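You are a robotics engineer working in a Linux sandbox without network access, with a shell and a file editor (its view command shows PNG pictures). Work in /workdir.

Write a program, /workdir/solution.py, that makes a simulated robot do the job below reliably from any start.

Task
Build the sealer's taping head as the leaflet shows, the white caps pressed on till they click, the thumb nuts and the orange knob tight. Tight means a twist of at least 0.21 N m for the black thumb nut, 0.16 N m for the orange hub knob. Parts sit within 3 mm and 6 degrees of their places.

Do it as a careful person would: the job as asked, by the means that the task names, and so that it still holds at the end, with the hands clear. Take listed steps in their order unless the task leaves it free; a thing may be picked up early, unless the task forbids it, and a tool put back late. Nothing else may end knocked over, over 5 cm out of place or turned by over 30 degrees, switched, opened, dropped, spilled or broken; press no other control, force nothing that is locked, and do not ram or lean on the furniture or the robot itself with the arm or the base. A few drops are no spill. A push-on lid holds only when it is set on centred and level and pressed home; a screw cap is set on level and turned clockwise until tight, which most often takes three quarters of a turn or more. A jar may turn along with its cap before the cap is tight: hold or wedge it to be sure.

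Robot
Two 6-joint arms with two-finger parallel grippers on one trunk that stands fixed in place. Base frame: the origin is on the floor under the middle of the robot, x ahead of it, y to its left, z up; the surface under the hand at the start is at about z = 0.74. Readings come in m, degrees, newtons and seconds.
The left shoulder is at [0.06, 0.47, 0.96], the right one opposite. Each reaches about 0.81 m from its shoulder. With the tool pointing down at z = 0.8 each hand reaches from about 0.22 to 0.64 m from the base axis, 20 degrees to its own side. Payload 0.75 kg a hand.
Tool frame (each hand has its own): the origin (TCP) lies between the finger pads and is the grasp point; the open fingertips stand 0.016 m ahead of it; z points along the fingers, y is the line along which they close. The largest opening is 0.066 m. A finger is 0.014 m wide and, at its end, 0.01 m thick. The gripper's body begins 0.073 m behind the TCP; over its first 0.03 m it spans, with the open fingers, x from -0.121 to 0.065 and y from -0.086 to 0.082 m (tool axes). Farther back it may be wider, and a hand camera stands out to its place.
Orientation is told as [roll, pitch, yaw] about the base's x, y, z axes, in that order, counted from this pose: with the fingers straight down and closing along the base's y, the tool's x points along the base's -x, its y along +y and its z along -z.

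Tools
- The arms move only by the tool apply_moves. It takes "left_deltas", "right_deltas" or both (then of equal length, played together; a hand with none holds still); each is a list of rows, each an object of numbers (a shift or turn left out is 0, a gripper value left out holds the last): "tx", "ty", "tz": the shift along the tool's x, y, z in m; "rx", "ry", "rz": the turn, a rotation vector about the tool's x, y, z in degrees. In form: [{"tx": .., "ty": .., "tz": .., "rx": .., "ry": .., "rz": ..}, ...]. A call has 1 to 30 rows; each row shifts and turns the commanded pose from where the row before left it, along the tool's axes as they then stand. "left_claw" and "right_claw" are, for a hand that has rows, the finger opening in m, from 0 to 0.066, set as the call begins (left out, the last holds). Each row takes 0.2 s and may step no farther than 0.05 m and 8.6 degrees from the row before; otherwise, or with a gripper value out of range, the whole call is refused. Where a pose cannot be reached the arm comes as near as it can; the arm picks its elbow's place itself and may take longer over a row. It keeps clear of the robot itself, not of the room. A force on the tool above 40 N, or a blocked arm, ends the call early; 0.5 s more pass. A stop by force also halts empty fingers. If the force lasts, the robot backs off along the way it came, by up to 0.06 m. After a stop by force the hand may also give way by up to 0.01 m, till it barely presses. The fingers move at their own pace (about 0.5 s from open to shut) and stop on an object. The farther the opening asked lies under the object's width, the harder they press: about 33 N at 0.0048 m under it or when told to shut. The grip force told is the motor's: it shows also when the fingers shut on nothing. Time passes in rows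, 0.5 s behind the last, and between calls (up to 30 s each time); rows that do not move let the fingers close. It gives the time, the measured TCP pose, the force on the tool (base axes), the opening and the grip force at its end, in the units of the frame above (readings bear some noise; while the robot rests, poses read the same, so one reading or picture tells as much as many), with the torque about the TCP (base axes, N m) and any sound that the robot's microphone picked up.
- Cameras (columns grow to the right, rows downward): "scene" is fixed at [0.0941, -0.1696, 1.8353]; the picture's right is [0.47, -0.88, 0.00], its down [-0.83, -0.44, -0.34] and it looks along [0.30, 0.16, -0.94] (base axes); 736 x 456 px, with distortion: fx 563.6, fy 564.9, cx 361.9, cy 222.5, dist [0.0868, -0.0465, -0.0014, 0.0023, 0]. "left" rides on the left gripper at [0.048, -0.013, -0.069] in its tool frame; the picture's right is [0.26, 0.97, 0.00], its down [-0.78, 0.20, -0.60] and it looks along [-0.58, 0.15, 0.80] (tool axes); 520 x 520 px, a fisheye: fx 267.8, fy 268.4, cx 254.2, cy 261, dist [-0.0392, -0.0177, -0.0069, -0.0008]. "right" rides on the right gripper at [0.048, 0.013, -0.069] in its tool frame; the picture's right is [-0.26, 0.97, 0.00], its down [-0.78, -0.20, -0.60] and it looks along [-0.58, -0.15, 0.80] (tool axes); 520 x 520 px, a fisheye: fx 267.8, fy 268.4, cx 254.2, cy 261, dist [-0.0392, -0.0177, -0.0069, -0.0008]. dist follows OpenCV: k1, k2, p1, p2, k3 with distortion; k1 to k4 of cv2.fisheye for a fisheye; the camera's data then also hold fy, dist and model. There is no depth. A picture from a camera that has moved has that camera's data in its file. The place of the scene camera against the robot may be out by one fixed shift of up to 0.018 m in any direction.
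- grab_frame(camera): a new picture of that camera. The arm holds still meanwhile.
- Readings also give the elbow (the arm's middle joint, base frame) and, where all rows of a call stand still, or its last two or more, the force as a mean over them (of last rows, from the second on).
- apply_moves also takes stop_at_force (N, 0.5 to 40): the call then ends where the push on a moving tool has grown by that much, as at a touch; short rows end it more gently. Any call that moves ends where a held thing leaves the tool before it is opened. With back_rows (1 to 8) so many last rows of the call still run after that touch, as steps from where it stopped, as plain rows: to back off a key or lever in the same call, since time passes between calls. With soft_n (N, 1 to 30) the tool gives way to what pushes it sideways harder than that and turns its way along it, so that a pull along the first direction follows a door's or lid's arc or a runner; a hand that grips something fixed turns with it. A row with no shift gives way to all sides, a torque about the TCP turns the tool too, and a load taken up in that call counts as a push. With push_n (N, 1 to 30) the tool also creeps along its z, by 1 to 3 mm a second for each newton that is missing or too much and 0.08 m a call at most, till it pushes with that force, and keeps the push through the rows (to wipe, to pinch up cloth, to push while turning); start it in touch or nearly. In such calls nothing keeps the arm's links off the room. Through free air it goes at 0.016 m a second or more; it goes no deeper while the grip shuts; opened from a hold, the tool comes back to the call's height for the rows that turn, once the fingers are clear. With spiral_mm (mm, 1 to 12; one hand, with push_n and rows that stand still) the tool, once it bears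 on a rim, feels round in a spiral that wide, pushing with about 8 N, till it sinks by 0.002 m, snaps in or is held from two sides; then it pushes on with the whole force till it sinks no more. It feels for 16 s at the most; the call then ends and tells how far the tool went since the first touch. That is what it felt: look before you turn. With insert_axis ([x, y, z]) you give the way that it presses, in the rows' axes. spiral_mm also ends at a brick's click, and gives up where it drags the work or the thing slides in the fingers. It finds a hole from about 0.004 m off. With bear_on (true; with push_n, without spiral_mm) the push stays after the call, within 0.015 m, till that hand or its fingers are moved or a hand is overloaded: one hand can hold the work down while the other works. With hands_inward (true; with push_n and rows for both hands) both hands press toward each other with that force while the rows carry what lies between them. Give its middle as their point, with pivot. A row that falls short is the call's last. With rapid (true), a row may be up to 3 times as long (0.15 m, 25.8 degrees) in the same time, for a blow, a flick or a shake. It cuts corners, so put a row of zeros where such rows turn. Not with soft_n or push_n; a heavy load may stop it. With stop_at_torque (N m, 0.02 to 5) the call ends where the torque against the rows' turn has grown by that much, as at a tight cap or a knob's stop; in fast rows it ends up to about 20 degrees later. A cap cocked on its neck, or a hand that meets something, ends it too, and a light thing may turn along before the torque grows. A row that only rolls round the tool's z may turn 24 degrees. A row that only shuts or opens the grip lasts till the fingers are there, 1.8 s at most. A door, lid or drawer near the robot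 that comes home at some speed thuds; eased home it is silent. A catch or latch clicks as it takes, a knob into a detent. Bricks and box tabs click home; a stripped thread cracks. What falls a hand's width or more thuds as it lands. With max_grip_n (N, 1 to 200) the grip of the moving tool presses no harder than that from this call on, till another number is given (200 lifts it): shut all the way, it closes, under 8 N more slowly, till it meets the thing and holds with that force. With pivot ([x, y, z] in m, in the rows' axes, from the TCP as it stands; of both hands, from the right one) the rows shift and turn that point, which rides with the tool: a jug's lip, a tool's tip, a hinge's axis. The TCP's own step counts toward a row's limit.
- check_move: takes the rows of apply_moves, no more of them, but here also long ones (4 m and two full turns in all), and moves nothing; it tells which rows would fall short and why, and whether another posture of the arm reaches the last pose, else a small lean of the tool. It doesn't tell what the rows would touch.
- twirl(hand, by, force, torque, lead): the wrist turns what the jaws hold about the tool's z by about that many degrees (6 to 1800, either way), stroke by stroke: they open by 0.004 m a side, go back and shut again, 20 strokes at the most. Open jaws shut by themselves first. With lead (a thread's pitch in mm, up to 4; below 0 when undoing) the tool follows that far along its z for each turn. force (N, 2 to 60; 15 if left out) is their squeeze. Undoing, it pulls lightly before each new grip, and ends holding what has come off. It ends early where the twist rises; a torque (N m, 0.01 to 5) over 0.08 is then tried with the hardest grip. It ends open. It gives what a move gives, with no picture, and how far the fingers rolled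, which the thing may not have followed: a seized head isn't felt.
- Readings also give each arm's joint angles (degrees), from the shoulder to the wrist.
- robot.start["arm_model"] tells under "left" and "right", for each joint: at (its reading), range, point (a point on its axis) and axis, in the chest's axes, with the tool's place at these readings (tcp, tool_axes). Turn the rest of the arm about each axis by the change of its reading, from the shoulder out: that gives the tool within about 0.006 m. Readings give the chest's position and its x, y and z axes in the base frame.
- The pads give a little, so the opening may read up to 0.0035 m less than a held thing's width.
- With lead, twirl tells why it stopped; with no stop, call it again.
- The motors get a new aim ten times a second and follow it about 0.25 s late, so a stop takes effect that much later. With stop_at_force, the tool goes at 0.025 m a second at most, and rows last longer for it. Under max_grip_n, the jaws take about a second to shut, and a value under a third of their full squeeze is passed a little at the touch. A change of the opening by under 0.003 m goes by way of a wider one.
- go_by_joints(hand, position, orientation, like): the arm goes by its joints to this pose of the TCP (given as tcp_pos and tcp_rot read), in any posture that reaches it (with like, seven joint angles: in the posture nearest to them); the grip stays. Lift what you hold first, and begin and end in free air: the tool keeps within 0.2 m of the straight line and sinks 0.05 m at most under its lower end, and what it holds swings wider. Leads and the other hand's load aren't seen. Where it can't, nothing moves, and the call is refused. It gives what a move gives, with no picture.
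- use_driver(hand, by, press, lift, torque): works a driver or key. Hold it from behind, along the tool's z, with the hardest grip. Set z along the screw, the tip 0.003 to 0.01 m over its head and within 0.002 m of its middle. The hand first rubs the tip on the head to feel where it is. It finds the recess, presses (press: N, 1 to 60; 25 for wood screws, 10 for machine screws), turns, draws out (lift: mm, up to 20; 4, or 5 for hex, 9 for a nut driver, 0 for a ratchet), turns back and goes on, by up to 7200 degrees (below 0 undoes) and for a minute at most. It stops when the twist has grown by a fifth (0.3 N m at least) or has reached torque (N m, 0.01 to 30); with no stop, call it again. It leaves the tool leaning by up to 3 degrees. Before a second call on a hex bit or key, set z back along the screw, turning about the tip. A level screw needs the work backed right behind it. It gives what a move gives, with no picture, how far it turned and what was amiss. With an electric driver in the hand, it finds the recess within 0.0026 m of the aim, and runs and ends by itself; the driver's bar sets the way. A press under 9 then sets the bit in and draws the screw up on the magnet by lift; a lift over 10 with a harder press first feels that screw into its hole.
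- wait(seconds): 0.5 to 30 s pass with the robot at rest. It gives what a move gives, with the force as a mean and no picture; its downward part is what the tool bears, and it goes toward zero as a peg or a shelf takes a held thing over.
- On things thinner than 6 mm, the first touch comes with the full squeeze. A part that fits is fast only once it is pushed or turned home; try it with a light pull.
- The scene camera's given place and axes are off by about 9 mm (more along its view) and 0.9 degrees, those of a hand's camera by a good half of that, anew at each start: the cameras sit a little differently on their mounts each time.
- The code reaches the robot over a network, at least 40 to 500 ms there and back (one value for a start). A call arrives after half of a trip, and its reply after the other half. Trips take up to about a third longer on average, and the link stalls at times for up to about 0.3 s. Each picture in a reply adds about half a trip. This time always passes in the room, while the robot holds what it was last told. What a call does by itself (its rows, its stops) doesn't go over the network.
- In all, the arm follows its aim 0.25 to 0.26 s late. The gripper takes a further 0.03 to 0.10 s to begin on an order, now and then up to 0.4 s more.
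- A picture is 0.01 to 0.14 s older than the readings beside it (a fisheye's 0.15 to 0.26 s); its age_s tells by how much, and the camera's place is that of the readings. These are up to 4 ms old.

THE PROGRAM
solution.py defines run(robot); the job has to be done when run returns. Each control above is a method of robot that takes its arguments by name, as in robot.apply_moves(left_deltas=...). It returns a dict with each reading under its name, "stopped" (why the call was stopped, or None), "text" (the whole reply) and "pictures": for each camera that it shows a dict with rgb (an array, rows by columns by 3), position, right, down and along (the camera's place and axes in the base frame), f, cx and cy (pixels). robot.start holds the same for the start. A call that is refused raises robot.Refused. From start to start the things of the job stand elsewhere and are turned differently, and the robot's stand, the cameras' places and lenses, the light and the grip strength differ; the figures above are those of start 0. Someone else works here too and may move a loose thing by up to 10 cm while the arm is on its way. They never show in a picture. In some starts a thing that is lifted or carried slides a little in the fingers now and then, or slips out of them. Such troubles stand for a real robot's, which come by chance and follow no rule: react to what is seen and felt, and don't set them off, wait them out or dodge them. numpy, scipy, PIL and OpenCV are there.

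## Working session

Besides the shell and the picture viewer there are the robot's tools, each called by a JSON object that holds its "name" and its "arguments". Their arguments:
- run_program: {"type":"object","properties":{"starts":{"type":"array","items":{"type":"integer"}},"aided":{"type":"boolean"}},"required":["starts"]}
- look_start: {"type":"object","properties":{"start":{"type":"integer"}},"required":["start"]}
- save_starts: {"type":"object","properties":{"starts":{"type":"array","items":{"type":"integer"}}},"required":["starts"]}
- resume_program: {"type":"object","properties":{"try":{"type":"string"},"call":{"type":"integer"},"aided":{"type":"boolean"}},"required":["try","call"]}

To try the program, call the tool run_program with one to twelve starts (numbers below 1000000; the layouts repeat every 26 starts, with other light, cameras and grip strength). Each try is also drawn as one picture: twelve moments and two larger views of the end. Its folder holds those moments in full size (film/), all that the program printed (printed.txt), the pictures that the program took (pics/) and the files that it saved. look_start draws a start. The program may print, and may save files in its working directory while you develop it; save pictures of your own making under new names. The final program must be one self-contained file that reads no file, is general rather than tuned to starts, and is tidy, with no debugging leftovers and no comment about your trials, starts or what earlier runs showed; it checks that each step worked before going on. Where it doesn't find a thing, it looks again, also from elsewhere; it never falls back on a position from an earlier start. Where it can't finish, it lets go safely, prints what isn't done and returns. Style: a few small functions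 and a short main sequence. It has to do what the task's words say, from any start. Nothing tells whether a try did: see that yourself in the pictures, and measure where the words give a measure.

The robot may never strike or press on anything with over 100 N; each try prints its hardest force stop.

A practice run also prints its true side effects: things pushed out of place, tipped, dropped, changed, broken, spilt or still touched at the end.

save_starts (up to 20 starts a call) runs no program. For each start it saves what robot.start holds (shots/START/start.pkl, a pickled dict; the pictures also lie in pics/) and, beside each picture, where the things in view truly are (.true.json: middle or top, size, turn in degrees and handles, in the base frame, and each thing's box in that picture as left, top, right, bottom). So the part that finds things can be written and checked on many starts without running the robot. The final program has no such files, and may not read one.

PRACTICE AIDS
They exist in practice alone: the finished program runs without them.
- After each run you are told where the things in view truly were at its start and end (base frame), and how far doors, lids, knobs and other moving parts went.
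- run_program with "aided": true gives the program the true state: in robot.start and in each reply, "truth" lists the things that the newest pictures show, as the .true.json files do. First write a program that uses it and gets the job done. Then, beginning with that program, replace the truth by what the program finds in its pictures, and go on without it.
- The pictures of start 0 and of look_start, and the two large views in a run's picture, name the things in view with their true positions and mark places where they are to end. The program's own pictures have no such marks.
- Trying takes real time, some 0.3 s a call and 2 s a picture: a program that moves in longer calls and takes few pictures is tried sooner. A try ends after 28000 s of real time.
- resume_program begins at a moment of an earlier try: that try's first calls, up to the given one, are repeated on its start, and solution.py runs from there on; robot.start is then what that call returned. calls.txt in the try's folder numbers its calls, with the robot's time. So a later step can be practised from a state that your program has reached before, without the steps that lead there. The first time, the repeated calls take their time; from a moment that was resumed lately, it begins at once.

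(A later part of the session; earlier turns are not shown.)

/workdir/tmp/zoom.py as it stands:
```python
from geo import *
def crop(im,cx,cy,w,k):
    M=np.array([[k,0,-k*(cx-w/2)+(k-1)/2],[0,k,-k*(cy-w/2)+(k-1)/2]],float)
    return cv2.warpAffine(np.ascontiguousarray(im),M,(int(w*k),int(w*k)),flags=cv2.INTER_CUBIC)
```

```bash
cd /workdir; cat src/a_base.py src/b_parts.py
```

```text
"""Builds the sealer's taping head. Lengths are in mm and angles in degrees throughout."""
from collections import namedtuple

import cv2
import numpy as np
from scipy.spatial.transform import Rotation

cv2.setNumThreads(1)


# ---------------------------------------------------------------- poses

def pose(xyz=(0, 0, 0), rot=np.eye(3)):
    T = np.eye(4)
    T[:3, :3], T[:3, 3] = rot, xyz
    return T


def turn(axes, degrees):
    return Rotation.from_euler(axes, degrees, degrees=True).as_matrix()


def spin(vector):
    return Rotation.from_rotvec(vector, degrees=True).as_matrix()


def spin_of(rot):
    return Rotation.from_matrix(rot).as_rotvec(degrees=True)


def inv(T):
    return pose(-T[:3, :3].T @ T[:3, 3], T[:3, :3].T)


def put(T, points):
    return np.asarray(points) @ T[:3, :3].T + T[:3, 3]


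def length(v):
    return np.sqrt(np.square(v).sum(-1))


def unit(v):
    return v / np.maximum(length(v), 1e-9)[..., None]


def ramp(x, zero, one):
    return np.clip((x - zero) / (one - zero), 0, 1)


# ---------------------------------------------------------------- shapes

# An upright prism: the rectangle of half sizes hx, hy around (x, y), grown by the radius r.
Solid = namedtuple('Solid', 'colour r z0 z1 x y hx hy yaw', defaults=(0, 0, 0, 0, 0))
FLUSH = ('hole', 'bush', 'core')
CORNERS = np.array([(1, 1), (-1, 1), (-1, -1), (1, -1), (1, 1)])


def outline(solid, step):
    """Points round a prism's cross-section and their outward normals, in the prism's own axes."""
    corners, points, normals = CORNERS * (solid.hx, solid.hy), [], []
    for k in range(4):
        n = int(round(np.pi / 2 * solid.r / step))
        angle = (k + (np.arange(n) + .5) / max(n, 1)) * np.pi / 2
        normals.append(np.c_[np.cos(angle), np.sin(angle)])
        points.append(corners[k] + solid.r * normals[-1])
        n = int(length(corners[k + 1] - corners[k]) / step)
        along = (np.arange(n)[:, None] + .5) / max(n, 1)
        normals.append(np.tile(np.roll([(0, 1), (-1, 0), (0, -1), (1, 0)], -k, 0)[0], (n, 1)))
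        points.append(corners[k] * (1 - along) + corners[k + 1] * along + solid.r * normals[-1])
    return np.vstack(points), np.vstack(normals)


class Shape:
    """A rigid body made of prisms, with sample points on its rims and along its rounded sides."""

    def __init__(self, *solids):
        self.solids = solids
        self.frames = np.array([pose((s.x, s.y, 0), turn('z', s.yaw)) for s in solids])
        self.sizes = np.array([(s.r, s.z0, s.z1, s.hx, s.hy) for s in solids], float)
        self.flush = np.array([s.colour in FLUSH for s in solids])
        self.colours = np.array([s.colour for s in solids])
        rims, sides = [], []
        for k, (s, frame) in enumerate(zip(solids, self.frames)):
            points, normals = outline(s, np.clip((s.r + max(s.hx, s.hy)) / 8, 1.2, 4))
            ones, rot = np.ones(len(points)), frame[:3, :3]
            for z, up in ((s.z1, 1), (s.z0, -1)):
                rims.append(np.c_[put(frame, np.c_[points, z * ones]), normals @ rot.T[:2], up * ones, k * ones])
            for sx, sy in {tuple(c * np.sign((s.hx, s.hy))) for c in CORNERS} if not self.flush[k] else ():
                sides += [(*put(frame, (sx * s.hx, sy * s.hy, z)), *sx * rot[:2, 0], *sy * rot[:2, 1], way, k)
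                          for z in np.arange(s.z0 + 1.5, s.z1 - 1, 2) for way in (-1, 1)]
        self.rims, self.sides = np.vstack(rims), np.array(sides).reshape(-1, 9)
        low, high = self.rims[:, :3].min(0), self.rims[:, :3].max(0)
        self.centre, self.radius = (low + high) / 2, length(high - low) / 2

    def edges(self, eye):
        """The edge points that face the eye: place, outward normal, prism, and whether it is an outline."""
        points, side, up, owner = np.split(self.rims, (3, 6, 7), 1)
        owner, sight = owner[:, 0].astype(int), eye - points
        face, flank = sight[:, 2] * up[:, 0] > 0, ((sight * side).sum(1) > 0) & ~self.flush[owner]
        normals = unit(np.cross(sight, np.cross((0, 0, 1), side)))
        normals *= np.sign((normals * np.where(face[:, None], side, up * (0, 0, 1))).sum(1))[:, None]
        rims = [a[face | flank] for a in (points, normals, owner, face != flank)]
        centres, first, second, way, owner = np.split(self.sides, (3, 5, 7, 8), 1)
        owner, sight = owner[:, 0].astype(int), eye[:2] - centres[:, :2]
        radius = self.sizes[owner, 0]
        angle = np.arctan2(sight[:, 1], sight[:, 0]) + way[:, 0] * np.arccos(np.minimum(radius / length(sight), 1))
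        normals = np.c_[np.cos(angle), np.sin(angle), 0 * angle]
        keep = (radius < length(sight)) & ((normals[:, :2] * first).sum(1) >= 0) & ((normals[:, :2] * second).sum(1) >= 0)
        sides = [a[keep] for a in (centres + radius[:, None] * normals, normals, owner, keep)]
        return [np.concatenate(pair) for pair in zip(rims, sides)]

    def hides(self, eye, points, owner=-1):
        """Which of the points lie behind or inside the body, seen from the eye."""
        r, z0, z1, hx, hy = self.sizes.T[..., None]
        start = np.einsum('kji,kj->ki', self.frames[:, :3, :3], eye - self.frames[:, :3, 3])[:, None]
        way = (points - eye) @ self.frames[:, :3, :3]
        slab = (np.array([z0 + .3, z1 - .3]) - start[..., 2]) / (way[..., 2] + 1e-9)
        enter, leave = np.maximum(slab.min(0), 0), np.minimum(slab.max(0), 1)
        half, start, way = np.stack([hx, hy], -1), start[..., :2], way[..., :2]
        scaled = way / (half + r[..., None]) ** 2
        nearest = np.clip(-(start * scaled).sum(-1) / ((way * scaled).sum(-1) + 1e-9), enter, leave)
        inside = length(np.maximum(abs(start + nearest[..., None] * way) - half, 0)) < r - .3
        other = np.arange(len(r))[:, None] != owner
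        return ((enter < leave) & inside & other)[~self.flush].any(0)


class Thing:
    """A body of some shape at a pose in the base frame."""

    def __init__(self, shape, T):
        self.shape, self.T = shape, T

    @property
    def centre(self):
        return put(self.T, self.shape.centre)


# ---------------------------------------------------------------- the parts, each with z = 0 at its foot

TABLE = 740
POSTS = [(38, 134), (38, -134), (-39, 12)]
AXLES = [(37, 58), (27, 0), (33, -58)]
PIVOTS = [(-15, 100), (-15, -100)]
MAST = (135, -30)
AXLE_AT, BLACK_PIN_AT, BLUE_PIN_AT, LINK_HOLE_AT = 85, -32, 34.5, 103


def roller(colour, radius, height, bore, *more):
    return Shape(Solid(colour, radius, 0, height), Solid('hole', bore, 0, height), *more)


def rubber_roller(colour):
    return Shape(Solid(colour, 24, 1.2, 48.8), Solid('bush', 10.4, 0, 50), Solid('hole', 5.6, 0, 50))


def swing_arm(colour, pin):
    tail = min(pin, 0)
    return Shape(Solid(colour, 8.9, 0, 5.8, (AXLE_AT + tail) / 2, 0, (AXLE_AT - tail) / 2),
                 Solid(colour, 10.9, 0, 55.8), Solid('hole', 5.8, 0, 55.8),
                 Solid('steel', 4.9, 6, 57.6, AXLE_AT), Solid('steel', 2.7, 58, 65.6, AXLE_AT),
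                 Solid('steel', 5.8, 6, 13.8, pin), Solid('steel', 2.9, 14, 28.5, pin))


SHAPES = {
    'plate': Shape(
        Solid('yellow', 8, 12.3, 15.8, 0, 0, 47, 142), Solid('grey', 1, 0, 11.8, 0, 0, 49, 179),
        Solid('grey', 8, 12, 15.8, 102, -30, 46, 14), Solid('steel', 3.8, 16, 91.5, *MAST),
        *(Solid('steel', 3.8, 16, 87.7, *at) for at in POSTS),
        *(Solid('steel', 3.9, 16, 71.6, *at) for at in AXLES),
        *(Solid('steel', 4.9, 16, 71.7, *at) for at in PIVOTS),
        *(Solid('steel', 2.4, 16, 25.4, x, side * y) for x, y in ((-28, 74.5), (-43.5, 99.5)) for side in (1, -1)),
        *(Solid('steel', 2, 16, 20.2, 3, side * 160.5, 6, 13.5) for side in (1, -1))),
    'cover': Shape(
        Solid('yellow', 8, 0, 3.8, 0, 0, 47, 142), Solid('ruddy', 6, 4, 16, 10), Solid('ruddy', 10.9, 16, 33.6, 10),
        Solid('bush', 1, 3.5, 3.9, -27, -79, 12, 33), *(Solid('hole', 4.6, 0, 3.8, *at) for at in POSTS)),
    'roll': Shape(Solid('brown', 57.9, 0, 48), Solid('core', 40.5, 0, 48), Solid('hole', 37.6, 0, 48)),
    'hub': Shape(Solid('black', 44.8, 0, 4), Solid('black', 10.9, 4, 65.6), Solid('hole', 4.4, 0, 65.6),
                 *(Solid('black', 2, 4, 43, *turn('z', a)[:2, 0] * 22, 13, 0, a) for a in (90, 210, 330))),
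    'black arm': swing_arm('black', BLACK_PIN_AT),
    'blue arm': swing_arm('blue', BLUE_PIN_AT),
    'link': Shape(Solid('grey', 8.7, 0, 9, 0, 0, LINK_HOLE_AT),
                  *(Solid('hole', 4.5, 0, 9, side * LINK_HOLE_AT) for side in (1, -1))),
    'red roller': rubber_roller('red'),
    'black roller': rubber_roller('black'),
    'brass roller': roller('brass', 13.8, 53.3, 4.7),
    'white roller': roller('white', 11.9, 53.6, 4.6),
    'knob': Shape(Solid('orange', 9, 0, 6), Solid('orange', 17, 6, 18), Solid('hole', 4.5, 0, 18)),
    'nut': Shape(Solid('black', 8, 0, 6), Solid('black', 14, 6, 16), Solid('hole', 4.5, 0, 16)),
    'cap': Shape(Solid('white', 8.9, 0, 12.2), Solid('hole', 3.5, 0, 8)),
    'tube': roller('steel', 7.9, 59.6, 4.4)}
```

```bash
cd /workdir; cat src/c_view.py src/d_hand.py src/e_kinematics.py
```

```text
# ---------------------------------------------------------------- pictures

TABLE_RGB = np.array([96., 116., 100.])


def colour_tables():
    """For each named colour, how well each of 64**3 white-balanced RGB values fits it."""
    rgb = np.indices((64, 64, 64)).reshape(3, -1).T.astype(np.float32) * 4 + 2
    hue, saturation, value = cv2.cvtColor(rgb[None], cv2.COLOR_RGB2HSV)[0].T
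    greenness = (rgb[:, 1] - rgb[:, [0, 2]].mean(1)) / (rgb[:, 1] + 10)

    def near(middle, half):
        return ramp(abs((hue - middle + 180) % 360 - 180), half + 5, half)

    tables = {
        'green': ramp(greenness, .06, .11) * near(140, 45) * ramp(value, 25, 40),
        'yellow': near(52, 9) * ramp(saturation, .5, .65) * ramp(value, 70, 110),
        'brass': near(48, 14) * ramp(saturation, .45, .6) * ramp(value, 25, 40),
        'red': near(3, 10) * ramp(saturation, .45, .6) * ramp(value, 40, 60),
        'orange': near(21, 6) * ramp(saturation, .58, .7) * ramp(value, 80, 120),
        'blue': near(222, 15) * ramp(saturation, .2, .35) * ramp(value, 30, 45),
        'wood': near(31, 8) * ramp(saturation, .25, .33) * ramp(saturation, .68, .58) * ramp(value, 60, 85),
        'brown': near(45, 30) * ramp(saturation, .08, .16) * ramp(value, 150, 120),
        'black': ramp(value, 95, 70) * ramp(greenness, .1, .05) * ramp(saturation * value, 22, 12),
        'white': ramp(value, 100, 140) * ramp(saturation, .3, .2) * ramp(greenness, .1, .06),
        'grey': ramp(saturation, .35, .2) * ramp(greenness, .11, .07) * ramp(value, 55, 75),
        'steel': 1 + 0 * value, 'hole': 1 + 0 * value}
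    return dict(tables, bush=tables['white'], core=tables['wood'], ruddy=np.maximum(tables['red'], tables['orange']))


COLOURS = colour_tables()


class View:
    """A white-balanced picture of a hand's fisheye camera and the camera's pose T."""

    def __init__(self, picture, gain=np.ones(3)):
        self.lens = [np.array(v, np.float32) for v in (
            (picture['f'], picture['fy']), (picture['cx'], picture['cy']), picture['dist'])]
        self.T = pose(1000 * np.array(picture['position']), np.array([picture[k] for k in ('right', 'down', 'along')]).T)
        self.T[:3, :3] = spin(spin_of(self.T[:3, :3]))
        rgb = np.ascontiguousarray(picture['rgb'])
        hue, saturation, value = cv2.split(cv2.cvtColor(rgb, cv2.COLOR_RGB2HSV))
        table = (hue > 45) & (hue < 100) & (saturation > 20) & (value > 45)
        self.gain = TABLE_RGB / np.median(rgb[table], 0) if table.mean() > .02 else gain
        self.rgb = cv2.GaussianBlur(rgb * self.gain.astype(np.float32), (0, 0), .6)
        self.code = np.minimum(self.rgb / 4, 63).astype(np.int32) @ np.array((4096, 64, 1), np.int32)
        self.clear = np.zeros(rgb.shape[:2], np.uint8)
        self.clear[5:-5, 5:-5] = cv2.circle(self.clear.copy(), tuple(map(int, self.lens[1])), 270, 1, -1)[5:-5, 5:-5]

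    @property
    def eye(self):
        return self.T[:3, 3]

    def pixels(self, points):
        focus, centre, k = self.lens
        local = ((points - self.eye) @ self.T[:3, :3]).astype(np.float32)
        radius = np.hypot(local[..., 0], local[..., 1]) + 1e-6
        angle = np.minimum(np.arctan2(radius, local[..., 2]), 1.4)
        a2 = angle * angle
        scale = angle * (1 + a2 * (k[0] + a2 * (k[1] + a2 * (k[2] + a2 * k[3])))) / radius
        return local[..., :2] * scale[..., None] * focus + centre

    def at(self, image, pixels):
        index = np.clip(np.rint(pixels), 0, np.array(image.shape[1::-1]) - 1).astype(np.int32)
        return image[index[..., 1], index[..., 0]]

    def blank(self, points, margin=3):
        """Leaves the convex hull of the points out of all measurements."""
        hull = cv2.convexHull(np.rint(self.pixels(points)).astype(np.int32))
        cv2.fillConvexPoly(self.clear, hull, 0)
        cv2.polylines(self.clear, [hull], True, 0, 2 * margin)


# Edge points of a model, and for each the picture's edges across it: their offsets in pixels and strengths.
Trace = namedtuple('Trace', 'points normals scale offsets strengths')


def visible_edges(view, thing, scene):
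    """The thing's edge points that no other thing of the scene and no finger hides."""
    eye = put(inv(thing.T), view.eye)
    points, normals, owner, outer = thing.shape.edges(eye)
    seen = ~thing.shape.hides(eye, points, owner)
    points, normals = put(thing.T, points), normals @ thing.T[:3, :3].T
    seen &= view.at(view.clear, view.pixels(points)) > 0
    sight = thing.centre - view.eye
    for other in scene:
        apart = other.centre - view.eye
        apart = length(apart - sight * np.clip(apart @ sight / (sight @ sight), 0, 1))
        if other is not thing and apart < other.shape.radius + thing.shape.radius:
            back = inv(other.T)
            seen[seen] = ~other.shape.hides(put(back, view.eye), put(back, points[seen]))
    return points[seen], normals[seen], thing.shape.colours[owner[seen]], outer[seen]


def trace(view, points, normals, colours, outer, reach):
    """Looks for the edges of the right colour in the picture, up to reach pixels to both sides of each point."""
    if not len(points):
        return Trace(points, normals, np.ones(0), *np.zeros((2, 0, 2 * reach + 1)))
    pixels = view.pixels(points)
    along = unit(view.pixels(points + .3 * np.cross(unit(points - view.eye), normals)) - pixels)
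    across = along[:, ::-1] * np.float32((1, -1))
    scale = ((view.pixels(points + .3 * normals) - pixels) * across).sum(1) / .3
    across *= np.sign(scale)[:, None]
    steps = np.arange(-reach - 2, reach + 3, dtype=np.float32)
    line = pixels[:, None] + steps[:, None] * across[:, None]
    one, two = (cv2.remap(view.rgb, line + side * along[:, None], None, cv2.INTER_LINEAR) for side in (-.7, .7))
    change = (one + two)[:, 2:] - (one + two)[:, :-2]
    slope, skew = length(change) / 4, length(one - two)[:, 2:-2] / 1.4
    before, peak, after = slope[:, :-2], slope[:, 1:-1], slope[:, 2:]
    offsets = steps[2:-2] + np.clip((after - before) / (2 * (2 * peak - before - after) + 1e-6), -.5, .5)
    strengths = (peak >= before) * (peak > after) * peak ** 2 / (peak ** 2 + 2 * skew ** 2 + 25)
    code, member = view.at(view.code, line), np.empty(line.shape[:2], np.float32)
    for colour in set(colours):
        member[colours == colour] = COLOURS[colour][code[colours == colour]]
    inside, outside = member[:, :-4], member[:, 4:]
    plain, hole = np.isin(colours, ('steel', 'hole'))[:, None], (colours == 'hole')[:, None]
    strengths *= np.where(plain, .7, inside * np.where(outer[:, None], 1 - .7 * outside, .6 * outside))
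    strengths *= (~hole | (change[:, 1:-1].sum(-1) > 0)) * view.at(view.clear, line[:, 2:-2])
    return Trace(points, normals, abs(scale), offsets, strengths)


def match(found, expected, blur):
    """For each point the edge that best fits the expected offset: how far it is from that, and its weight."""
    miss = found.offsets - expected[:, None]
    weight = found.strengths / (1 + (miss / blur) ** 2) ** 2
    rows, best = np.arange(len(miss)), weight.argmax(1)
    return miss[rows, best], weight[rows, best]


def align(look, frame, spread, reach):
    """The rigid motion that brings a model onto its edges in the pictures.

    look(motion, reach) traces the moved model. The motion is about the given frame, whose three shifts and
    three turns are expected to stay within spread. Also gives the motion's six numbers and their information."""
    x, prior = np.zeros(6), np.diag(np.array(spread, float) ** -2)
    motion, information = np.eye(4), prior
    for span in [r for r in (40, 20, 10, 5) if r < reach * 1.4] + [3, 2]:
        found = look(motion, span)
        normals, arms = found.normals @ frame[:3, :3], put(inv(frame), found.points) - x[:3]
        slopes = np.c_[normals, np.radians(np.cross(arms, normals))] * found.scale[:, None]
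        step = np.zeros(6)
        for blur in span * np.array((1, .7, .5, .5)):
            miss, weight = match(found, slopes @ step, blur)
            weighted = slopes.T * weight / (1 + blur ** 2 / 2)
            information = weighted @ slopes + prior
            step += np.linalg.solve(information, weighted @ miss - prior @ (x + step))
        x += step
        motion = frame @ pose(x[:3], spin(x[3:])) @ inv(frame)
    return motion, x, information


def joined(traces):
    return Trace(*map(np.concatenate, zip(*traces)))


def fit_thing(thing, views, scene, spread, reach, axes=np.eye(3)):
    """Moves the thing to where the pictures show it."""
    start = thing.T

    def look(motion, span):
        thing.T = motion @ start
        return joined([trace(view, *visible_edges(view, thing, scene), span) for view in views])

    motion, _, information = align(look, pose(thing.centre, axes), spread, reach)
    thing.T = motion @ start
    return information


def fit_camera(view, things, scene, spread, reach):
    """Moves the camera to where the things, as the picture shows them, put it."""
    edges = [np.concatenate(part) for part in zip(*(visible_edges(view, thing, scene) for thing in things))]
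    start = view.T

    def look(motion, span):
        view.T = inv(motion) @ start
        found = trace(view, *edges, span)
        return found._replace(points=put(motion, found.points), normals=found.normals @ motion[:3, :3].T)

    motion, _, information = align(look, pose(view.eye), spread, reach)
    view.T = inv(motion) @ start
    return information


def support(thing, views, scene):
    """How well the pictures bear out the thing's edges (0 to 1), and how many edge points they show."""
    found = joined([trace(view, *visible_edges(view, thing, scene), 2) for view in views])
    count = len(found.points)
    return match(found, np.zeros(count), 2)[1].sum() / (count + 5), count


# ---------------------------------------------------------------- the hand, in tool axes

def line(a, b, n):
    return np.linspace(a, b, n, dtype=float)


def cage(*levels):
    """Points on the edges of a tapering box, whose levels are (z, x from, x to, y from, y to)."""
    rings = np.array([[(x0, y0, z), (x1, y0, z), (x1, y1, z), (x0, y1, z)] for z, x0, x1, y0, y1 in levels], float)
    return np.vstack([line(rings, np.roll(rings, 1, 1), 5).reshape(-1, 3), line(rings[1:], rings[:-1], 5).reshape(-1, 3)])


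FINGER = [cage((16.3, -1.5, 8.5, 0, 1.5), (-35, -19, 19, 4.5, 23)),
          cage((-35, -19, 19, 4.5, 23), (-42, -22, 27, 5, 25), (-54, -26, 28, 6, 27), (-73, -26, 22, 6, 27))]
FINGER_EDGES = [line((-2.3, .2, 13.9), (-22.6, 5.55, -45), 30), line((8.9, 2.2, 14.2), (18.5, 22, -32.4), 30),
                line((.5, 0, 16.3), (6.5, 0, 16.3), 5)]
PALM = cage((-73, -121, 25, -86, 86), (-80, -121, 25, -86, 86))


def both_fingers(points, gap):
    return [(points + (0, gap / 2, 0)) * (1, side, 1) for side in (1, -1)]


def finger_edges(eye, gap):
    """Points on the outline of the open fingers, with outward normals."""
    points, normals = [], []
    for edge in FINGER_EDGES:
        for run, inner in zip(both_fingers(edge, gap), both_fingers(np.array((2, 5, -12)), gap)):
            normal = unit(np.cross(run - eye, run[-1] - run[0]))
            points.append(run)
            normals.append(normal * np.sign(((run - inner) * normal).sum(1))[:, None])
    return np.vstack(points), np.vstack(normals)


def true_mount(view, told, gap):
    """The camera's true pose on the tool, found from where it sees the open fingers."""
    view.T, black = told, COLOURS['black'][view.code]
    points, normals = finger_edges(view.eye, gap)
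    shift, steps = np.zeros(3), np.indices((11, 11, 11)).reshape(3, -1).T - 5
    for size in (3, 1):
        shifts = shift + size * steps
        inside, outside = (view.at(black, view.pixels(points + side * size * normals - shifts[:, None]))
                           for side in (-.7, .7))
        shift = shifts[np.argsort((outside - inside).mean(1))[:5]].mean(0)
    start = pose(shift) @ told

    def look(motion, span):
        view.T = inv(motion) @ start
        points, normals = finger_edges(view.eye, gap)
        found = trace(view, points, normals, np.full(len(points), 'black'), np.full(len(points), True), span)
        return found._replace(points=put(motion, points))

    return inv(align(look, pose(start[:3, 3]), (5, 5, 5, .2, .2, .2), 10)[0]) @ start


def blank_hand(view, tool, gap):
    for points in (*both_fingers(FINGER[0], gap), *both_fingers(FINGER[1], gap)):
        view.blank(put(tool, points))


# ---------------------------------------------------------------- the arms' geometry

SHOULDER = {'left': np.array((60., 470, 960)), 'right': np.array((60., -470, 960))}
UPPER_ARM, FOREARM, HAND = np.array((60., 0, 300)), 300, 199.8
DOWN = np.diag((-1., 1, -1))


def poses(places, rots):
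    places, rots = np.asarray(places), np.asarray(rots)
    T = np.zeros(np.broadcast_shapes(places.shape[:-1], rots.shape[:-2]) + (4, 4))
    T[..., :3, :3], T[..., :3, 3], T[..., 3, 3] = rots, places, 1
    return T


def about(axis, degrees):
    """Turns about one of the axes 0, 1, 2, for any array of angles."""
    angle, i, j = np.radians(degrees), (axis + 1) % 3, (axis + 2) % 3
    rots = np.zeros(np.shape(angle) + (3, 3))
    rots[..., axis, axis], rots[..., i, i], rots[..., j, j] = 1, np.cos(angle), np.cos(angle)
    rots[..., j, i], rots[..., i, j] = np.sin(angle), -np.sin(angle)
    return rots


def links_of(side, q):
    """The places and axes of the six joints, and the tool's pose."""
    rot, axes = np.eye(3), []
    for k, axis in enumerate((2, 1, 1, 2, 1, 2)):
        rot = rot @ about(axis, q[..., k])
        axes.append(rot[..., axis])
        if k == 1:
            elbow = SHOULDER[side] + rot @ UPPER_ARM
    wrist = elbow + FOREARM * axes[3]
    places = np.stack(np.broadcast_arrays(SHOULDER[side], SHOULDER[side], elbow, wrist, wrist, wrist), -2)
    return places, np.stack(axes, -2), poses(wrist + HAND * axes[5], rot)


def tool_of(side, q):
    return links_of(side, q)[2]


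def joints_of(side, T):
    """The joint angles for tool poses, elbow up."""
    wrist = T[..., :3, 3] - HAND * T[..., :3, 2] - SHOULDER[side]
    upper, crank = length(UPPER_ARM), np.arctan2(UPPER_ARM[0], UPPER_ARM[2])
    bend = np.arccos(np.clip((length(wrist) ** 2 - upper ** 2 - FOREARM ** 2) / (2 * upper * FOREARM), -1, 1))
    lean = np.arctan2(length(wrist[..., :2]), wrist[..., 2])
    lean = lean - np.arctan2(FOREARM * np.sin(bend), upper + FOREARM * np.cos(bend))
    waist = np.arctan2(wrist[..., 1], wrist[..., 0])
    M = np.swapaxes(about(2, np.degrees(waist)) @ about(1, np.degrees(lean + bend)), -1, -2) @ T[..., :3, :3]
    return np.degrees(np.stack([waist, lean - crank, bend + crank, np.arctan2(M[..., 1, 2], M[..., 0, 2]),
                                np.arccos(np.clip(M[..., 2, 2], -1, 1)), np.arctan2(M[..., 2, 1], -M[..., 2, 0])], -1))
```

```bash
cd /workdir; cat dev/survey1.py; cat tmp/dv.py; cat tmp/geo.py; cat tmp/t5.py; cat tmp/t7.py
```

```text
import pickle
np.set_printoptions(precision=2,suppress=True,linewidth=160)
def run(robot):
    LOG=[]; st=dict(robot.start); aim={}
    def read(h): return pose(1000*np.array(st[h+'_tcp_pos']),turn('xyz',st[h+'_tcp_rot'])@DOWN)
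    def call(name,**kw):
        r=getattr(robot,name)(**kw); st.update({k:v for k,v in r.items() if k!='pictures'}); return r
    def rows(h,path):
        out=[]
        for T in path:
            d=inv(aim[h])@T; aim[h]=T; out.append(dict(zip(('tx','ty','tz','rx','ry','rz'),map(float,np.r_[d[:3,3]/1000,spin_of(d[:3,:3])]))))
        return out
    def go(h,T,still=3):
        a,b=joints_of(h,aim[h]),joints_of(h,T); n=1
        while True:
            P=tool_of(h,np.linspace(a,b,n+1))
            if max(length(np.diff(P[:,:3,3],axis=0)).max()/35,max(length(spin_of(x[:3,:3].T@y[:3,:3])) for x,y in zip(P,P[1:]))/7)<=1: break
            n+=1
        r=call('apply_moves',**{h+'_deltas':rows(h,P[1:])+[{}]*still})
        LOG.append(dict(kind='move',hand=h,q0=a,q=b,qm=joints_of(h,read(h)),still=still,st={k:v for k,v in r.items() if k not in('pictures','truth')}))
        if r['stopped'] or 'short' in r['text']: print(r['text'])
    def grab(h):
        r=robot.grab_frame(camera=h); p=dict(r['pictures'][h]); p['rgb']=cv2.imencode('.png',p['rgb'])[1]
        LOG.append(dict(kind='pic',cam=h,pic=p,st={k:v for k,v in st.items() if k not in('text','truth','arm_model','pictures')},tag=''))
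    for h,s in(('left',1),('right',-1)):
        aim[h]=pose((300,560*s,1020),DOWN); r=call('go_by_joints',hand=h,position=[.3,.56*s,1.02],orientation=[0,0,0]); print(r['text'][:300])
    for h,s in(('left',1),('right',-1)):
        for x,y,z,yaw,tilt in[(330,600,960,0,0),(330,430,960,0,0),(330,260,960,0,0),(330,90,960,0,0),(400,0,960,-45,20),(520,90,960,-20,20),(520,260,960,0,5),(520,430,960,0,0),(520,600,960,0,0),(660,600,960,0,22),(660,420,960,0,22),(640,240,960,-20,30),(430,140,930,-90,0),(420,60,930,20,25),(400,200,920,-60,35)]:
            go(h,pose((x,y*s,z),turn('z',yaw*s)@turn('y',-tilt)@DOWN)); grab(h)
        T=aim[h]
        for dz in(30,0): go(h,pose((0,0,dz))@T,0); go(h,aim[h],1); go(h,aim[h],3)
        grab(h)
        go(h,pose((300,560*s,1020),DOWN))
    pickle.dump(dict(log=LOG,start={k:v for k,v in robot.start.items() if k!='truth'}),open('survey.pkl','wb'))
from sol import *
from geo import log,start,sheet,truth
from zoom import crop
import pickle,sys,time
np.set_printoptions(precision=2,suppress=True,linewidth=200)
R0=np.diag([-1.,1,-1])
from models0 import NAMES
def tcp(st,h): return pose(1000*np.array(st[h+'_tcp_pos']),turn('xyz',st[h+'_tcp_rot'])@R0)
_m={}
def mounts(s,h):
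    if (s,h) not in _m:
        st=start(s); v=View(st['pictures'][h]); told=inv(tcp(st,h))@v.T; _m[s,h]=told,true_mount(v,told,66)
    return _m[s,h]
def mkview(l,s):
    h=l['cam']; told,m=mounts(s,h); v=View(l['pic']); v.read=v.T@inv(told); v.T=v.read@m; v.mount=m; v.hand=h; v.q=l['st'][h+'_joint angles']
    blank_hand(v,v.read,l['st'][h+'_finger_gap']*1000); return v
def overlay(v,things,scene,k=1.5,dim=True):
    im=(255*(np.clip(v.rgb,0,255)/255.)**.8*(np.where(v.clear,1,.6)[...,None] if dim else 1)).astype(np.uint8); im=cv2.resize(im,None,fx=k,fy=k,interpolation=cv2.INTER_CUBIC)
    for t in things:
        f=trace(v,*visible_edges(v,t,scene),2)
        if not len(f.points): continue
        w=match(f,np.zeros(len(f.points)),2)[1]
        for u,wi in zip(v.pixels(f.points),w): cv2.circle(im,tuple(np.rint(((u+.5)*k-.5)*16).astype(int)),9,(0,255,255) if wi>.25 else (255,0,255),-1,cv2.LINE_AA,4)
    return im[::-1,::-1]
def truth_things(s,SH):
    out=[]
    for t in truth(s%26):
        n=NAMES[t['name']].replace('_',' ')
        if t['tilt']>1: continue
        sh=SH[n]; P=sh.rims[:,:3]; c=(P.min(0)+P.max(0))/2
        if n in('hub','knob'): c[:2]=0
        R=turn('z',t['yaw']+(90 if n=='cover' else 0)); p=1000*np.array(t['centre'])-R@c; p[2]=1000*t['foot_top_z'][0]
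        th=Thing(sh,pose(p,R)); th.kind=n; out.append(th)
    return out
def coarse_cam(v,things,scene,sig=(10,10,10,2,2,2),rng=np.random.default_rng(0)):
    E=[]
    for t in things:
        p,n,c,o=visible_edges(v,t,scene); k=np.flatnonzero(o&~np.isin(c,('steel','hole','bush','core','grey')))
        k=k[np.linspace(0,len(k)-1,min(len(k),int(8+t.shape.radius/4))).astype(int)]; E.append((p[k],n[k],c[k]))
    p,n,c=map(np.concatenate,zip(*E)); x=np.zeros(6); C=np.diag(np.square(sig)).astype(float); e=v.eye.copy()
    if len(p)<10: return
    for dl in (6,5,4,3,2):
        X=rng.multivariate_normal(x,C,2000); R=spin(X[:,3:]); sc=-.1*((X/sig)**2).sum(1)
        for side in(-1,1):
            code=v.at(v.code,v.pixels((p+side*dl*n-e)@R.transpose(0,2,1)+e+X[:,None,:3]))
            for col in set(c): sc-=side*COLOURS[col][code[:,c==col]].sum(1)
        B=X[np.argsort(-sc)[:40]]; x=B.mean(0); C=np.cov(B.T)*1.5+np.diag([.3]*3+[.005]*3)
    v.T=inv(pose(e+x[:3],spin(x[3:]))@pose(-e))@v.T
import numpy as np, cv2, json, pickle
def ray(c,uv):
    uv=np.asarray(uv,float).reshape(-1,1,2)
    K=np.array([[c['f'],0,c['cx']],[0,c.get('fy',c['f']),c['cy']],[0,0,1]])
    if c['model']=='fisheye':
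        x=(uv[:,0,0]-c['cx'])/c['f']; y=(uv[:,0,1]-c['cy'])/c['fy']
        td=np.hypot(x,y); th=td.copy(); k=c['dist']
        for _ in range(20):
            t2=th*th
            th=td/(1+t2*(k[0]+t2*(k[1]+t2*(k[2]+t2*k[3]))))
        s=np.sin(th)/np.maximum(td,1e-9)
        d=np.stack([x*s,y*s,np.cos(th)],1)
    else:
        p=cv2.undistortPoints(uv,K,np.array(c['dist'],float))[:,0]
        d=np.c_[p,np.ones(len(p))]
    R=np.array([c['right'],c['down'],c['along']])
    d=d@R
    return d/np.linalg.norm(d,axis=1,keepdims=True)
def onplane(c,uv,z):
    d=ray(c,uv); o=np.array(c['position'])
    return o+d*((z-o[2])/d[:,2:3])
def proj(c,P):
    P=np.asarray(P,float); R=np.array([c['right'],c['down'],c['along']])
    q=(P-np.array(c['position']))@R.T
    k=c['dist']
    if c['model']=='fisheye':
        r=np.hypot(q[...,0],q[...,1]); th=np.arctan2(r,q[...,2]); t2=th*th
        s=th*(1+t2*(k[0]+t2*(k[1]+t2*(k[2]+t2*k[3]))))/np.maximum(r,1e-9)
        x=q[...,0]*s;y=q[...,1]*s
    else:
        x=q[...,0]/q[...,2];y=q[...,1]/q[...,2];r2=x*x+y*y
        g=1+r2*(k[0]+r2*(k[1]+r2*k[4]))
        x,y=x*g+2*k[2]*x*y+k[3]*(r2+2*x*x),y*g+k[2]*(r2+2*y*y)+2*k[3]*x*y
    return np.stack([c['f']*x+c['cx'],c['fy']*y+c['cy']],-1)
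def start(s): return pickle.load(open(f'/workdir/shots/{s}/start.pkl','rb'))
def truth(s):
    th={}
    for c in ['scene','left','right']:
        for t in json.load(open(f'/workdir/shots/{s}/pics/000_{c}.true.json'))['things']:
            th[(t['name'],tuple(t['centre']))]=t
    return [th[k] for k in sorted(th)]
def log(run): return pickle.load(open(f'/workdir/runs/{run}/log.pkl','rb'))
def sheet(ims,n,path='/workdir/tmp/m0.png',rgb=True):
    ims=[np.ascontiguousarray(i) for i in ims]
    ims=ims+[np.zeros_like(ims[0])]*(-len(ims)%n)
    m=np.vstack([np.hstack(ims[i:i+n]) for i in range(0,len(ims),n)])
    cv2.imwrite(path,m[...,::-1] if rgb and m.ndim==3 else m)
def ortho(pic,x0,x1,y0,y1,z,res=0.001):
    X,Y=np.meshgrid(np.arange(x1,x0,-res),np.arange(y1,y0,-res),indexing='ij')
    uv=proj(pic,np.stack([X,Y,np.full_like(X,z)],-1)).astype(np.float32)
    return cv2.remap(np.ascontiguousarray(pic['rgb']),uv[...,0],uv[...,1],cv2.INTER_CUBIC)
from ba2 import *
from geo import ortho
SH=SHAPES; out={}
for s in range(12):
    T=truth_things(s,SH); V=[mkview(l,s) for l in log(f'006_start{s}')[1:]]
    for v in V: coarse_cam(v,T,T); fit_camera(v,T,T,(10,10,10,2,2,2),10)
    best=(0,)
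    pl=find_plate(T,V[1:4]+V[7:10],SH,s); T0=pl.T.copy(); VV=V[1:4]+V[7:10]
    for dy in (-80,-40,0,40,80):
        pl.T=pose((0,dy,0))@T0; fit_thing(pl,VV,T,(30,30,.1,.01,.01,3),20); c=support(pl,VV,T)[0]
        if c>best[0]: best=(c,pl.T)
    pl.T=best[1]; T.append(pl)
    if s in(2,6): V+=[mkview(l,s) for l in log(f'007_start{s}')]
    for k in range(2):
        for v in V:
            if k==0: v.T=v.read@v.mount; coarse_cam(v,T,T)
            v.info=fit_camera(v,T,T,(10,10,10,2,2,2),10)
        fit_thing(pl,V,T,(3,3,.01,.001,.001,1),5)
    sc=[(lambda a:(a[:,0]*a[:,1]).sum()/(1+a[:,1].sum()))(np.array([support(t,[v],T) for t in T])) for v in V]; print(s,pl.T[:3,3],spin_of(pl.T[:3,:3])[2:],np.array(sc[:12]))
    out[s]=(pl.T,[(v.hand,v.T,v.read,v.mount,v.q,v.info,c) for v,c in zip(V,sc)])
pickle.dump(out,open('cams.pkl','wb'))
from dv import *
np.set_printoptions(precision=2,suppress=True,linewidth=200,formatter={'float':lambda x:'%6.2f'%x})
out=pickle.load(open('cams.pkl','rb'))
SIDE={'left':1,'right':-1}
def joints(h,q):
    s=SIDE[h]; o=np.array((60,470*s,960.)); A=turn('z',-s*q[0]); B=A@turn('y',q[1]); C=B@turn('y',q[2]); D=C@turn('z',-s*q[3]); E=D@turn('y',q[4])
    e=o+B@(60,0,300); w=e+C[:,2]*300
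    return np.array([o,o,e,w,w,w]),np.array([(0,0,-s),A[:,1],A[:,1],-s*C[:,2],D[:,1],-s*E[:,2]]),w+E[:,2]*199.8
def feats(h,q,read,eye,prevq):
    P,A,t=joints(h,q); J=np.c_[np.radians(np.cross(A,eye-P)),A].T   # 6x6, camera shift+turn per degree
    I=np.eye(3); Z=np.zeros((3,3)); F={}
    F['off']=J; F['base']=np.r_[I,Z]; F['baserot']=np.c_[np.radians(np.cross(I,eye-P[0])),I].T
    R=read[:3,:3]; F['tool']=np.r_[R,Z]; F['toolrot']=np.c_[np.radians(np.cross(R.T,eye-t)),R.T].T
    mass=[((P[1]+P[2])/2,1.,2),((P[2]+P[3])/2,.9,3),(P[3]+(t-P[3])*.4,.9,6)]
    tau=np.array([sum(m*9.81*np.cross((c-P[j])/1000,(0,0,-1))@A[j] for c,m,k in mass if j<k) for j in range(6)])
    F['sag']=(J*tau)[:,[1,2,4]]; F['dir']=J*np.sign(q-prevq); F['gain']=J*(q-(20,15,90,0,70,20))/50
    F['len']=np.r_[np.array([unit(P[2]-P[1]),unit(P[3]-P[2])]).T,np.zeros((3,2))]
    F['sin']=np.c_[J*np.sin(np.radians(q)),J*np.cos(np.radians(q))]
    return F
D={}
for s in out:
    prev={h:np.delete(start(s)[h+'_joint angles'],2) for h in SIDE}
    for h,T,read,m,q,info,c in out[s][1]:
        q=np.delete(q,2); C=read@m; e=np.r_[T[:3,3]-C[:3,3],spin_of(T[:3,:3]@C[:3,:3].T)]
        cov=np.linalg.inv(info)+np.diag([.3]*3+[.003]*3)
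        if c>.36: D.setdefault((s,h),[]).append((feats(h,q,read,C[:3,3],prev[h]),e,cov))
        prev[h]=q
SG=dict(off=2,base=4,baserot=.5,tool=3,toolrot=2,sag=.2,dir=.2,gain=.5,len=2,sin=.5)
def fit(key,names):
    d=D[key]; A=[np.hstack([F[n]*SG[n] for n in names]) for F,e,c in d]; W=[np.linalg.inv(c) for F,e,c in d]
    H=sum(a.T@w@a for a,w in zip(A,W))+np.eye(A[0].shape[1]); x=np.linalg.solve(H,sum(a.T@w@e for a,w,(F,e,c) in zip(A,W,d)))
    r=np.array([e-a@x for a,(F,e,c) in zip(A,d)]); chi=sum(ri@w@ri for ri,w in zip(r,W))
    return x*np.concatenate([[SG[n]]*d[0][0][n].shape[1] for n in names]),r,chi+x@x+np.linalg.slogdet(H)[1],chi
if __name__=='__main__':
  for names in eval(sys.argv[1]):
    names=names.split(); R={k:fit(k,names) for k in D}
    print(names,'NLL %.0f chi/n %.2f'%(sum(r[2] for r in R.values()),sum(r[3] for r in R.values())/sum(r[1].size for r in R.values())),R[2,'left'][1].std(0),R[6,'right'][1].std(0))
  for k in list(D)[:0]+[(2,'left'),(6,'right'),(0,'left'),(8,'right')]: print(k,R[k][0])
```

```bash
cd /workdir; cat tmp/ba2.py; cat tmp/zoom.py; cat tmp/models0.py | head -40; ls runs/009_start5; python3 - <<'E'
import json
d=json.load(open('/workdir/shots/5/pics/000_scene.true.json'))
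print(d.keys())
for t in d['things']: print(t)
E
```

```text
from dv import *
def vis(view,thing,scene):
    sh=thing.shape; keep=sh.colours; sh.colours=np.arange(len(keep))
    p,n,own,o=visible_edges(view,thing,scene); sh.colours=keep
    return p,n,own,o
def bundle(scenes,M,spans,fixed=(),free_shape=True):
    """scenes: list of (things, views)"""
    kinds=list(M); off={}; n=0
    for k in kinds: off[k]=n; n+=7*len(M[k])
    ns=n; base=np.concatenate([[(s.r,s.z0,s.z1,s.x,s.y,s.hx,s.hy) for s in M[k]] for k in kinds]).astype(float).ravel(); cur=base.copy()
    pr=np.full(ns,1/2.**2 if free_shape else 1e8)
    for k in kinds:
        for j,s in enumerate(M[k]):
            o=off[k]+7*j
            if s.hx==0: pr[o+5]=1e8
            if s.hy==0: pr[o+6]=1e8
            if s.x==0 and s.y==0: pr[o+3:o+5]=1e8
            if s.y==0: pr[o+4]=1e8
            if s.z0==0: pr[o+1]=1e8
    for k,j,f in fixed: pr[off[k]+7*j+'r z0 z1 x y hx hy'.split().index(f)]=1e8
    for T,V in scenes:
        for t in T: t.ix=n; n+=6; t.x=np.zeros(6); t.T0=t.T.copy()
    for span in spans:
        H=np.zeros((n,n)); g=np.zeros(n); back=[]; stat={k:[0,0,0] for k in kinds}
        for T,V in scenes:
            for v in V:
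                Hc=np.diag([1/100]*3+[1/4]*3); gc=np.zeros(6); B=np.zeros((n,6))
                for t in T:
                    p,N,own,o=vis(v,t,T)
                    if len(p)<5: continue
                    f=trace(v,p,N,t.shape.colours[own],o,span); m,w=match(f,np.zeros(len(p)),span*.6)
                    w=w*np.clip(f.scale,0,1.5)**2
                    st=stat[t.kind]; st[0]+=w.sum(); st[1]+=(w*m*m).sum(); st[2]+=(np.clip(f.scale,0,1.5)**2).sum()
                    pl=put(inv(t.T),p); nl=N@t.T[:3,:3]; F=t.shape.frames[own]; sz=t.shape.sizes[own]
                    q=np.einsum('nji,nj->ni',F[:,:3,:3],pl-F[:,:3,3]); nq=np.einsum('nji,nj->ni',F[:,:3,:3],nl)
                    out=np.sign(q[:,:2])*np.maximum(abs(q[:,:2])-sz[:,3:5],0); rad=unit(out)
                    Js=np.c_[(rad*nq[:,:2]).sum(1),nl[:,2]*(abs(q[:,2]-sz[:,1])<.01),nl[:,2]*(abs(q[:,2]-sz[:,2])<.01),nl[:,:2],np.sign(out)*nq[:,:2]]
                    K=len(t.shape.solids); J=np.zeros((len(p),K,7)); J[np.arange(len(p)),own]=Js
                    J=np.c_[J.reshape(len(p),-1),N,np.radians(np.cross(p-t.T[:3,3],N))]*f.scale[:,None]
                    Jc=-np.c_[N,np.radians(np.cross(p-v.eye,N))]*f.scale[:,None]
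                    ix=np.r_[off[t.kind]:off[t.kind]+7*K,t.ix:t.ix+6]
                    H[np.ix_(ix,ix)]+=J.T*w@J; g[ix]+=J.T*w@m; B[ix]+=J.T*w@Jc; Hc+=Jc.T*w@Jc; gc+=Jc.T*w@m
                Hi=np.linalg.inv(Hc); ix=np.flatnonzero(abs(B).sum(1)); B=B[ix]
                H[np.ix_(ix,ix)]-=B@Hi@B.T; g[ix]-=B@Hi@gc; back.append((v,Hi,gc,ix,B))
        P=np.r_[pr,np.zeros(n-ns)]; X=np.r_[cur-base,np.zeros(n-ns)]
        for T,V in scenes:
            for t in T: P[t.ix:t.ix+6]=1/np.square(getattr(t,'sig',(.15,.15,.05,.03,.03,30 if t.kind=='hub' else .3))); X[t.ix:t.ix+6]=t.x
        d=np.linalg.solve(H+np.diag(P),g-P*X); cur+=d[:ns]
        for v,Hi,gc,ix,B in back:
            c=Hi@(gc-B.T@d[ix]); v.T=pose(v.eye+c[:3],spin(c[3:])@v.T[:3,:3])
        for k in kinds: M[k]=[s._replace(**dict(zip('r z0 z1 x y hx hy'.split(),np.round(cur[off[k]+7*j:][:7],3).tolist()))) for j,s in enumerate(M[k])]
        SH={k:Shape(*M[k]) for k in kinds}
        for T,V in scenes:
            for t in T: t.x+=d[t.ix:t.ix+6]; t.T=pose(t.T0[:3,3]+t.x[:3],spin(t.x[3:])@t.T0[:3,:3]); t.shape=SH[t.kind]
    print(' '.join('%s %.2f/%.2f'%(k,a/c,np.sqrt(b/a)) for k,(a,b,c) in stat.items() if a))
def show(M,kinds=None):
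    for k in kinds or M: print(k,' | '.join(s.colour+' '+' '.join('%.1f'%x for x in s[1:(8 if s.hx or s.hy else 6 if s.x or s.y else 4)]) for s in M[k]))
def find_plate(T,V,SH,s):
    best=None
    pl=Thing(SH['plate'],np.eye(4)); pl.kind='plate'; pl.sig=(20,20,.02,.02,.02,5)
    g=np.stack(np.meshgrid(np.arange(300,560,5),np.arange(-250,200,5),[754]),-1).reshape(-1,3)
    y=sum(COLOURS['yellow'][v.at(v.code,v.pixels(g))]*v.at(v.clear,v.pixels(g)) for v in V)/(.01+sum(v.at(v.clear,v.pixels(g))*1. for v in V))
    y=y.reshape(-1,52); b=cv2.blur(y,(22,60),borderType=cv2.BORDER_CONSTANT); c=g[b.argmax()]
    pl.T=pose((c[0],c[1],740)); fit_thing(pl,V,T+[pl],(30,30,.1,.01,.01,8),40); return pl
from geo import *
def crop(im,cx,cy,w,k):
    M=np.array([[k,0,-k*(cx-w/2)+(k-1)/2],[0,k,-k*(cy-w/2)+(k-1)/2]],float)
    return cv2.warpAffine(np.ascontiguousarray(im),M,(int(w*k),int(w*k)),flags=cv2.INTER_CUBIC)
from sol import *
S=Solid
def roller(c,r,h,b,*more): return [S(c,r,0,h),*more,S('hole',b,0,h)]
M0=dict(
plate=[S('yellow',8,8,14,0,0,47,142),S('steel',4,14,82,40,136),S('steel',4,14,82,40,-136),S('steel',4,14,82,-38.3,13),S('steel',4,14,86,138.6,-29.7),
 S('steel',4,14,68,38.2,59.6),S('steel',4,14,68,28.2,1.2),S('steel',4,14,68,35,-58.3),S('steel',5,14,67,-14.6,101.7),S('steel',5,14,67,-13.9,-100.2),
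 S('steel',2.5,14,22,-26.3,76),S('steel',2.5,14,22,-41.6,101),S('steel',2.5,14,22,-26.5,-74.4),S('steel',2.5,14,22,-42,-99),
 S('grey',1,0,8,0,0,49,177),S('grey',1,8,14,105,-29.7,50,21),S('steel',1,14,18,4,160,8,15),S('steel',1,14,18,4,-160,8,15)],
cover=[S('yellow',8,0,5,0,0,47,142),S('red',6,5,16),S('red',11,16,34),S('hole',5,0,5,40,136),S('hole',5,0,5,40,-136),S('hole',5,0,5,-38.3,13),S('bush',1,4.5,5,-30,-80,12,34)],
black_arm=[S('black',8,0,5,26.5,0,59.5),S('black',11,0,50),S('hole',6,0,50),S('steel',5,5,57,86),S('steel',3.5,57,66,86),S('steel',6,5,20,-33),S('steel',3,20,32,-33)],
blue_arm=[S('blue',8,0,5,43,0,43),S('blue',11,0,50),S('hole',6,0,50),S('steel',5,5,57,86),S('steel',3.5,57,66,86),S('steel',6,5,20,33),S('steel',3,20,32,33)],
link=[S('grey',9,0,9,0,0,103),S('hole',4.5,0,9,103),S('hole',4.5,0,9,-103)],
red_roller=roller('red',24,50,6,S('bush',11,0,50)),black_roller=roller('black',24,50,6,S('bush',11,0,50)),
white_roller=roller('white',12,54,5),brass_roller=roller('brass',14,54,5),tube=roller('steel',8,60,5),
cap=[S('white',9,0,13)],
nut=[S('black',8,0,6),S('black',14,6,16),S('hole',4.5,0,16)],
knob=[S('orange',9,0,6),S('orange',17,6,18),S('hole',4.5,0,18)],
hub=[S('black',45,0,3),S('black',10,3,66),S('hole',5,0,66)]+[S('black',2,3,42,22*np.cos(a),22*np.sin(a),13,0,np.degrees(a)) for a in np.radians((60,180,300))],
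roll=[S('brown',58,0,48),S('core',41,0,48),S('hole',38,0,48)])
NAMES={'axle cap':'cap','black rubber roller':'black_roller','black swing arm':'black_arm','blue swing arm':'blue_arm','knurled brass roller':'brass_roller','link bar':'link','red rubber roller':'red_roller','small tape roll':'roll','spacer tube':'tube','tape hub':'hub','white guide roller':'white_roller','yellow cover plate':'cover','black thumb nut':'nut','orange hub knob':'knob'}
calls.txt
film
film.png
pics
printed.txt
solution.py
survey.pkl
dict_keys(['time_s', 'things'])
{'name': 'black swing arm', 'centre': [0.438, 0.219, 0.773], 'size': [0.135, 0.022, 0.066], 'yaw': 175.0, 'tilt': 0, 'foot_top_z': [0.74, 0.806]}
{'name': 'red rubber roller', 'centre': [0.465, -0.472, 0.775], 'size': [0.048, 0.048, 0.05], 'yaw': -47.0, 'tilt': 0, 'foot_top_z': [0.75, 0.8], 'box': [461, 322, 489, 356]}
{'name': 'blue swing arm', 'centre': [0.312, 0.21, 0.773], 'size': [0.105, 0.022, 0.066], 'yaw': -76.0, 'tilt': 0, 'foot_top_z': [0.74, 0.806], 'box': [224, 163, 255, 195]}
{'name': 'black rubber roller', 'centre': [0.377, -0.558, 0.765], 'size': [0.048, 0.048, 0.05], 'yaw': 174.0, 'tilt': 0, 'foot_top_z': [0.74, 0.79], 'box': [458, 380, 487, 416]}
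{'name': 'link bar', 'centre': [0.499, 0.294, 0.76], 'size': [0.224, 0.018, 0.009], 'yaw': 16.0, 'tilt': 0, 'foot_top_z': [0.756, 0.765], 'box': [257, 116, 315, 161]}
{'name': 'white guide roller', 'centre': [0.324, -0.169, 0.767], 'size': [0.024, 0.024, 0.054], 'yaw': -156.0, 'tilt': 0, 'foot_top_z': [0.74, 0.794], 'box': [325, 265, 337, 289]}
{'name': 'knurled brass roller', 'centre': [0.698, -0.347, 0.767], 'size': [0.028, 0.028, 0.054], 'yaw': 68.0, 'tilt': 0, 'foot_top_z': [0.74, 0.794], 'box': [502, 238, 519, 262]}
{'name': 'white guide roller', 'centre': [0.625, -0.431, 0.777], 'size': [0.024, 0.024, 0.054], 'yaw': -26.0, 'tilt': 0, 'foot_top_z': [0.75, 0.804], 'box': [508, 275, 525, 299]}
{'name': 'spacer tube', 'centre': [0.398, -0.458, 0.78], 'size': [0.016, 0.016, 0.06], 'yaw': -7.0, 'tilt': 0, 'foot_top_z': [0.75, 0.81], 'box': [440, 338, 452, 362]}
{'name': 'spacer tube', 'centre': [0.318, -0.417, 0.78], 'size': [0.016, 0.016, 0.06], 'yaw': 49.0, 'tilt': 0, 'foot_top_z': [0.75, 0.81], 'box': [396, 345, 406, 368]}
{'name': 'spacer tube', 'centre': [0.515, -0.567, 0.77], 'size': [0.016, 0.016, 0.06], 'yaw': -69.0, 'tilt': 0, 'foot_top_z': [0.74, 0.8], 'box': [520, 351, 535, 373]}
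{'name': 'yellow cover plate', 'centre': [0.494, 0.42, 0.773], 'size': [0.3, 0.11, 0.034], 'yaw': 12.0, 'tilt': 0, 'foot_top_z': [0.756, 0.79], 'box': [208, 87, 306, 150]}
{'name': 'tape hub', 'centre': [0.54, -0.188, 0.773], 'size': [0.09, 0.09, 0.066], 'yaw': -121.0, 'tilt': 0, 'foot_top_z': [0.74, 0.806], 'box': [392, 223, 431, 260]}
{'name': 'small tape roll', 'centre': [0.595, 0.076, 0.764], 'size': [0.116, 0.116, 0.048], 'yaw': -58.0, 'tilt': 0, 'foot_top_z': [0.74, 0.788], 'box': [341, 145, 386, 190]}
{'name': 'axle cap', 'centre': [0.313, 0.013, 0.747], 'size': [0.018, 0.018, 0.014], 'yaw': 102.0, 'tilt': 0, 'foot_top_z': [0.74, 0.754]}
{'name': 'axle cap', 'centre': [0.367, -0.247, 0.747], 'size': [0.018, 0.018, 0.014], 'yaw': 131.0, 'tilt': 180, 'foot_top_z': [0.74, 0.754], 'box': [364, 291, 372, 301]}
```

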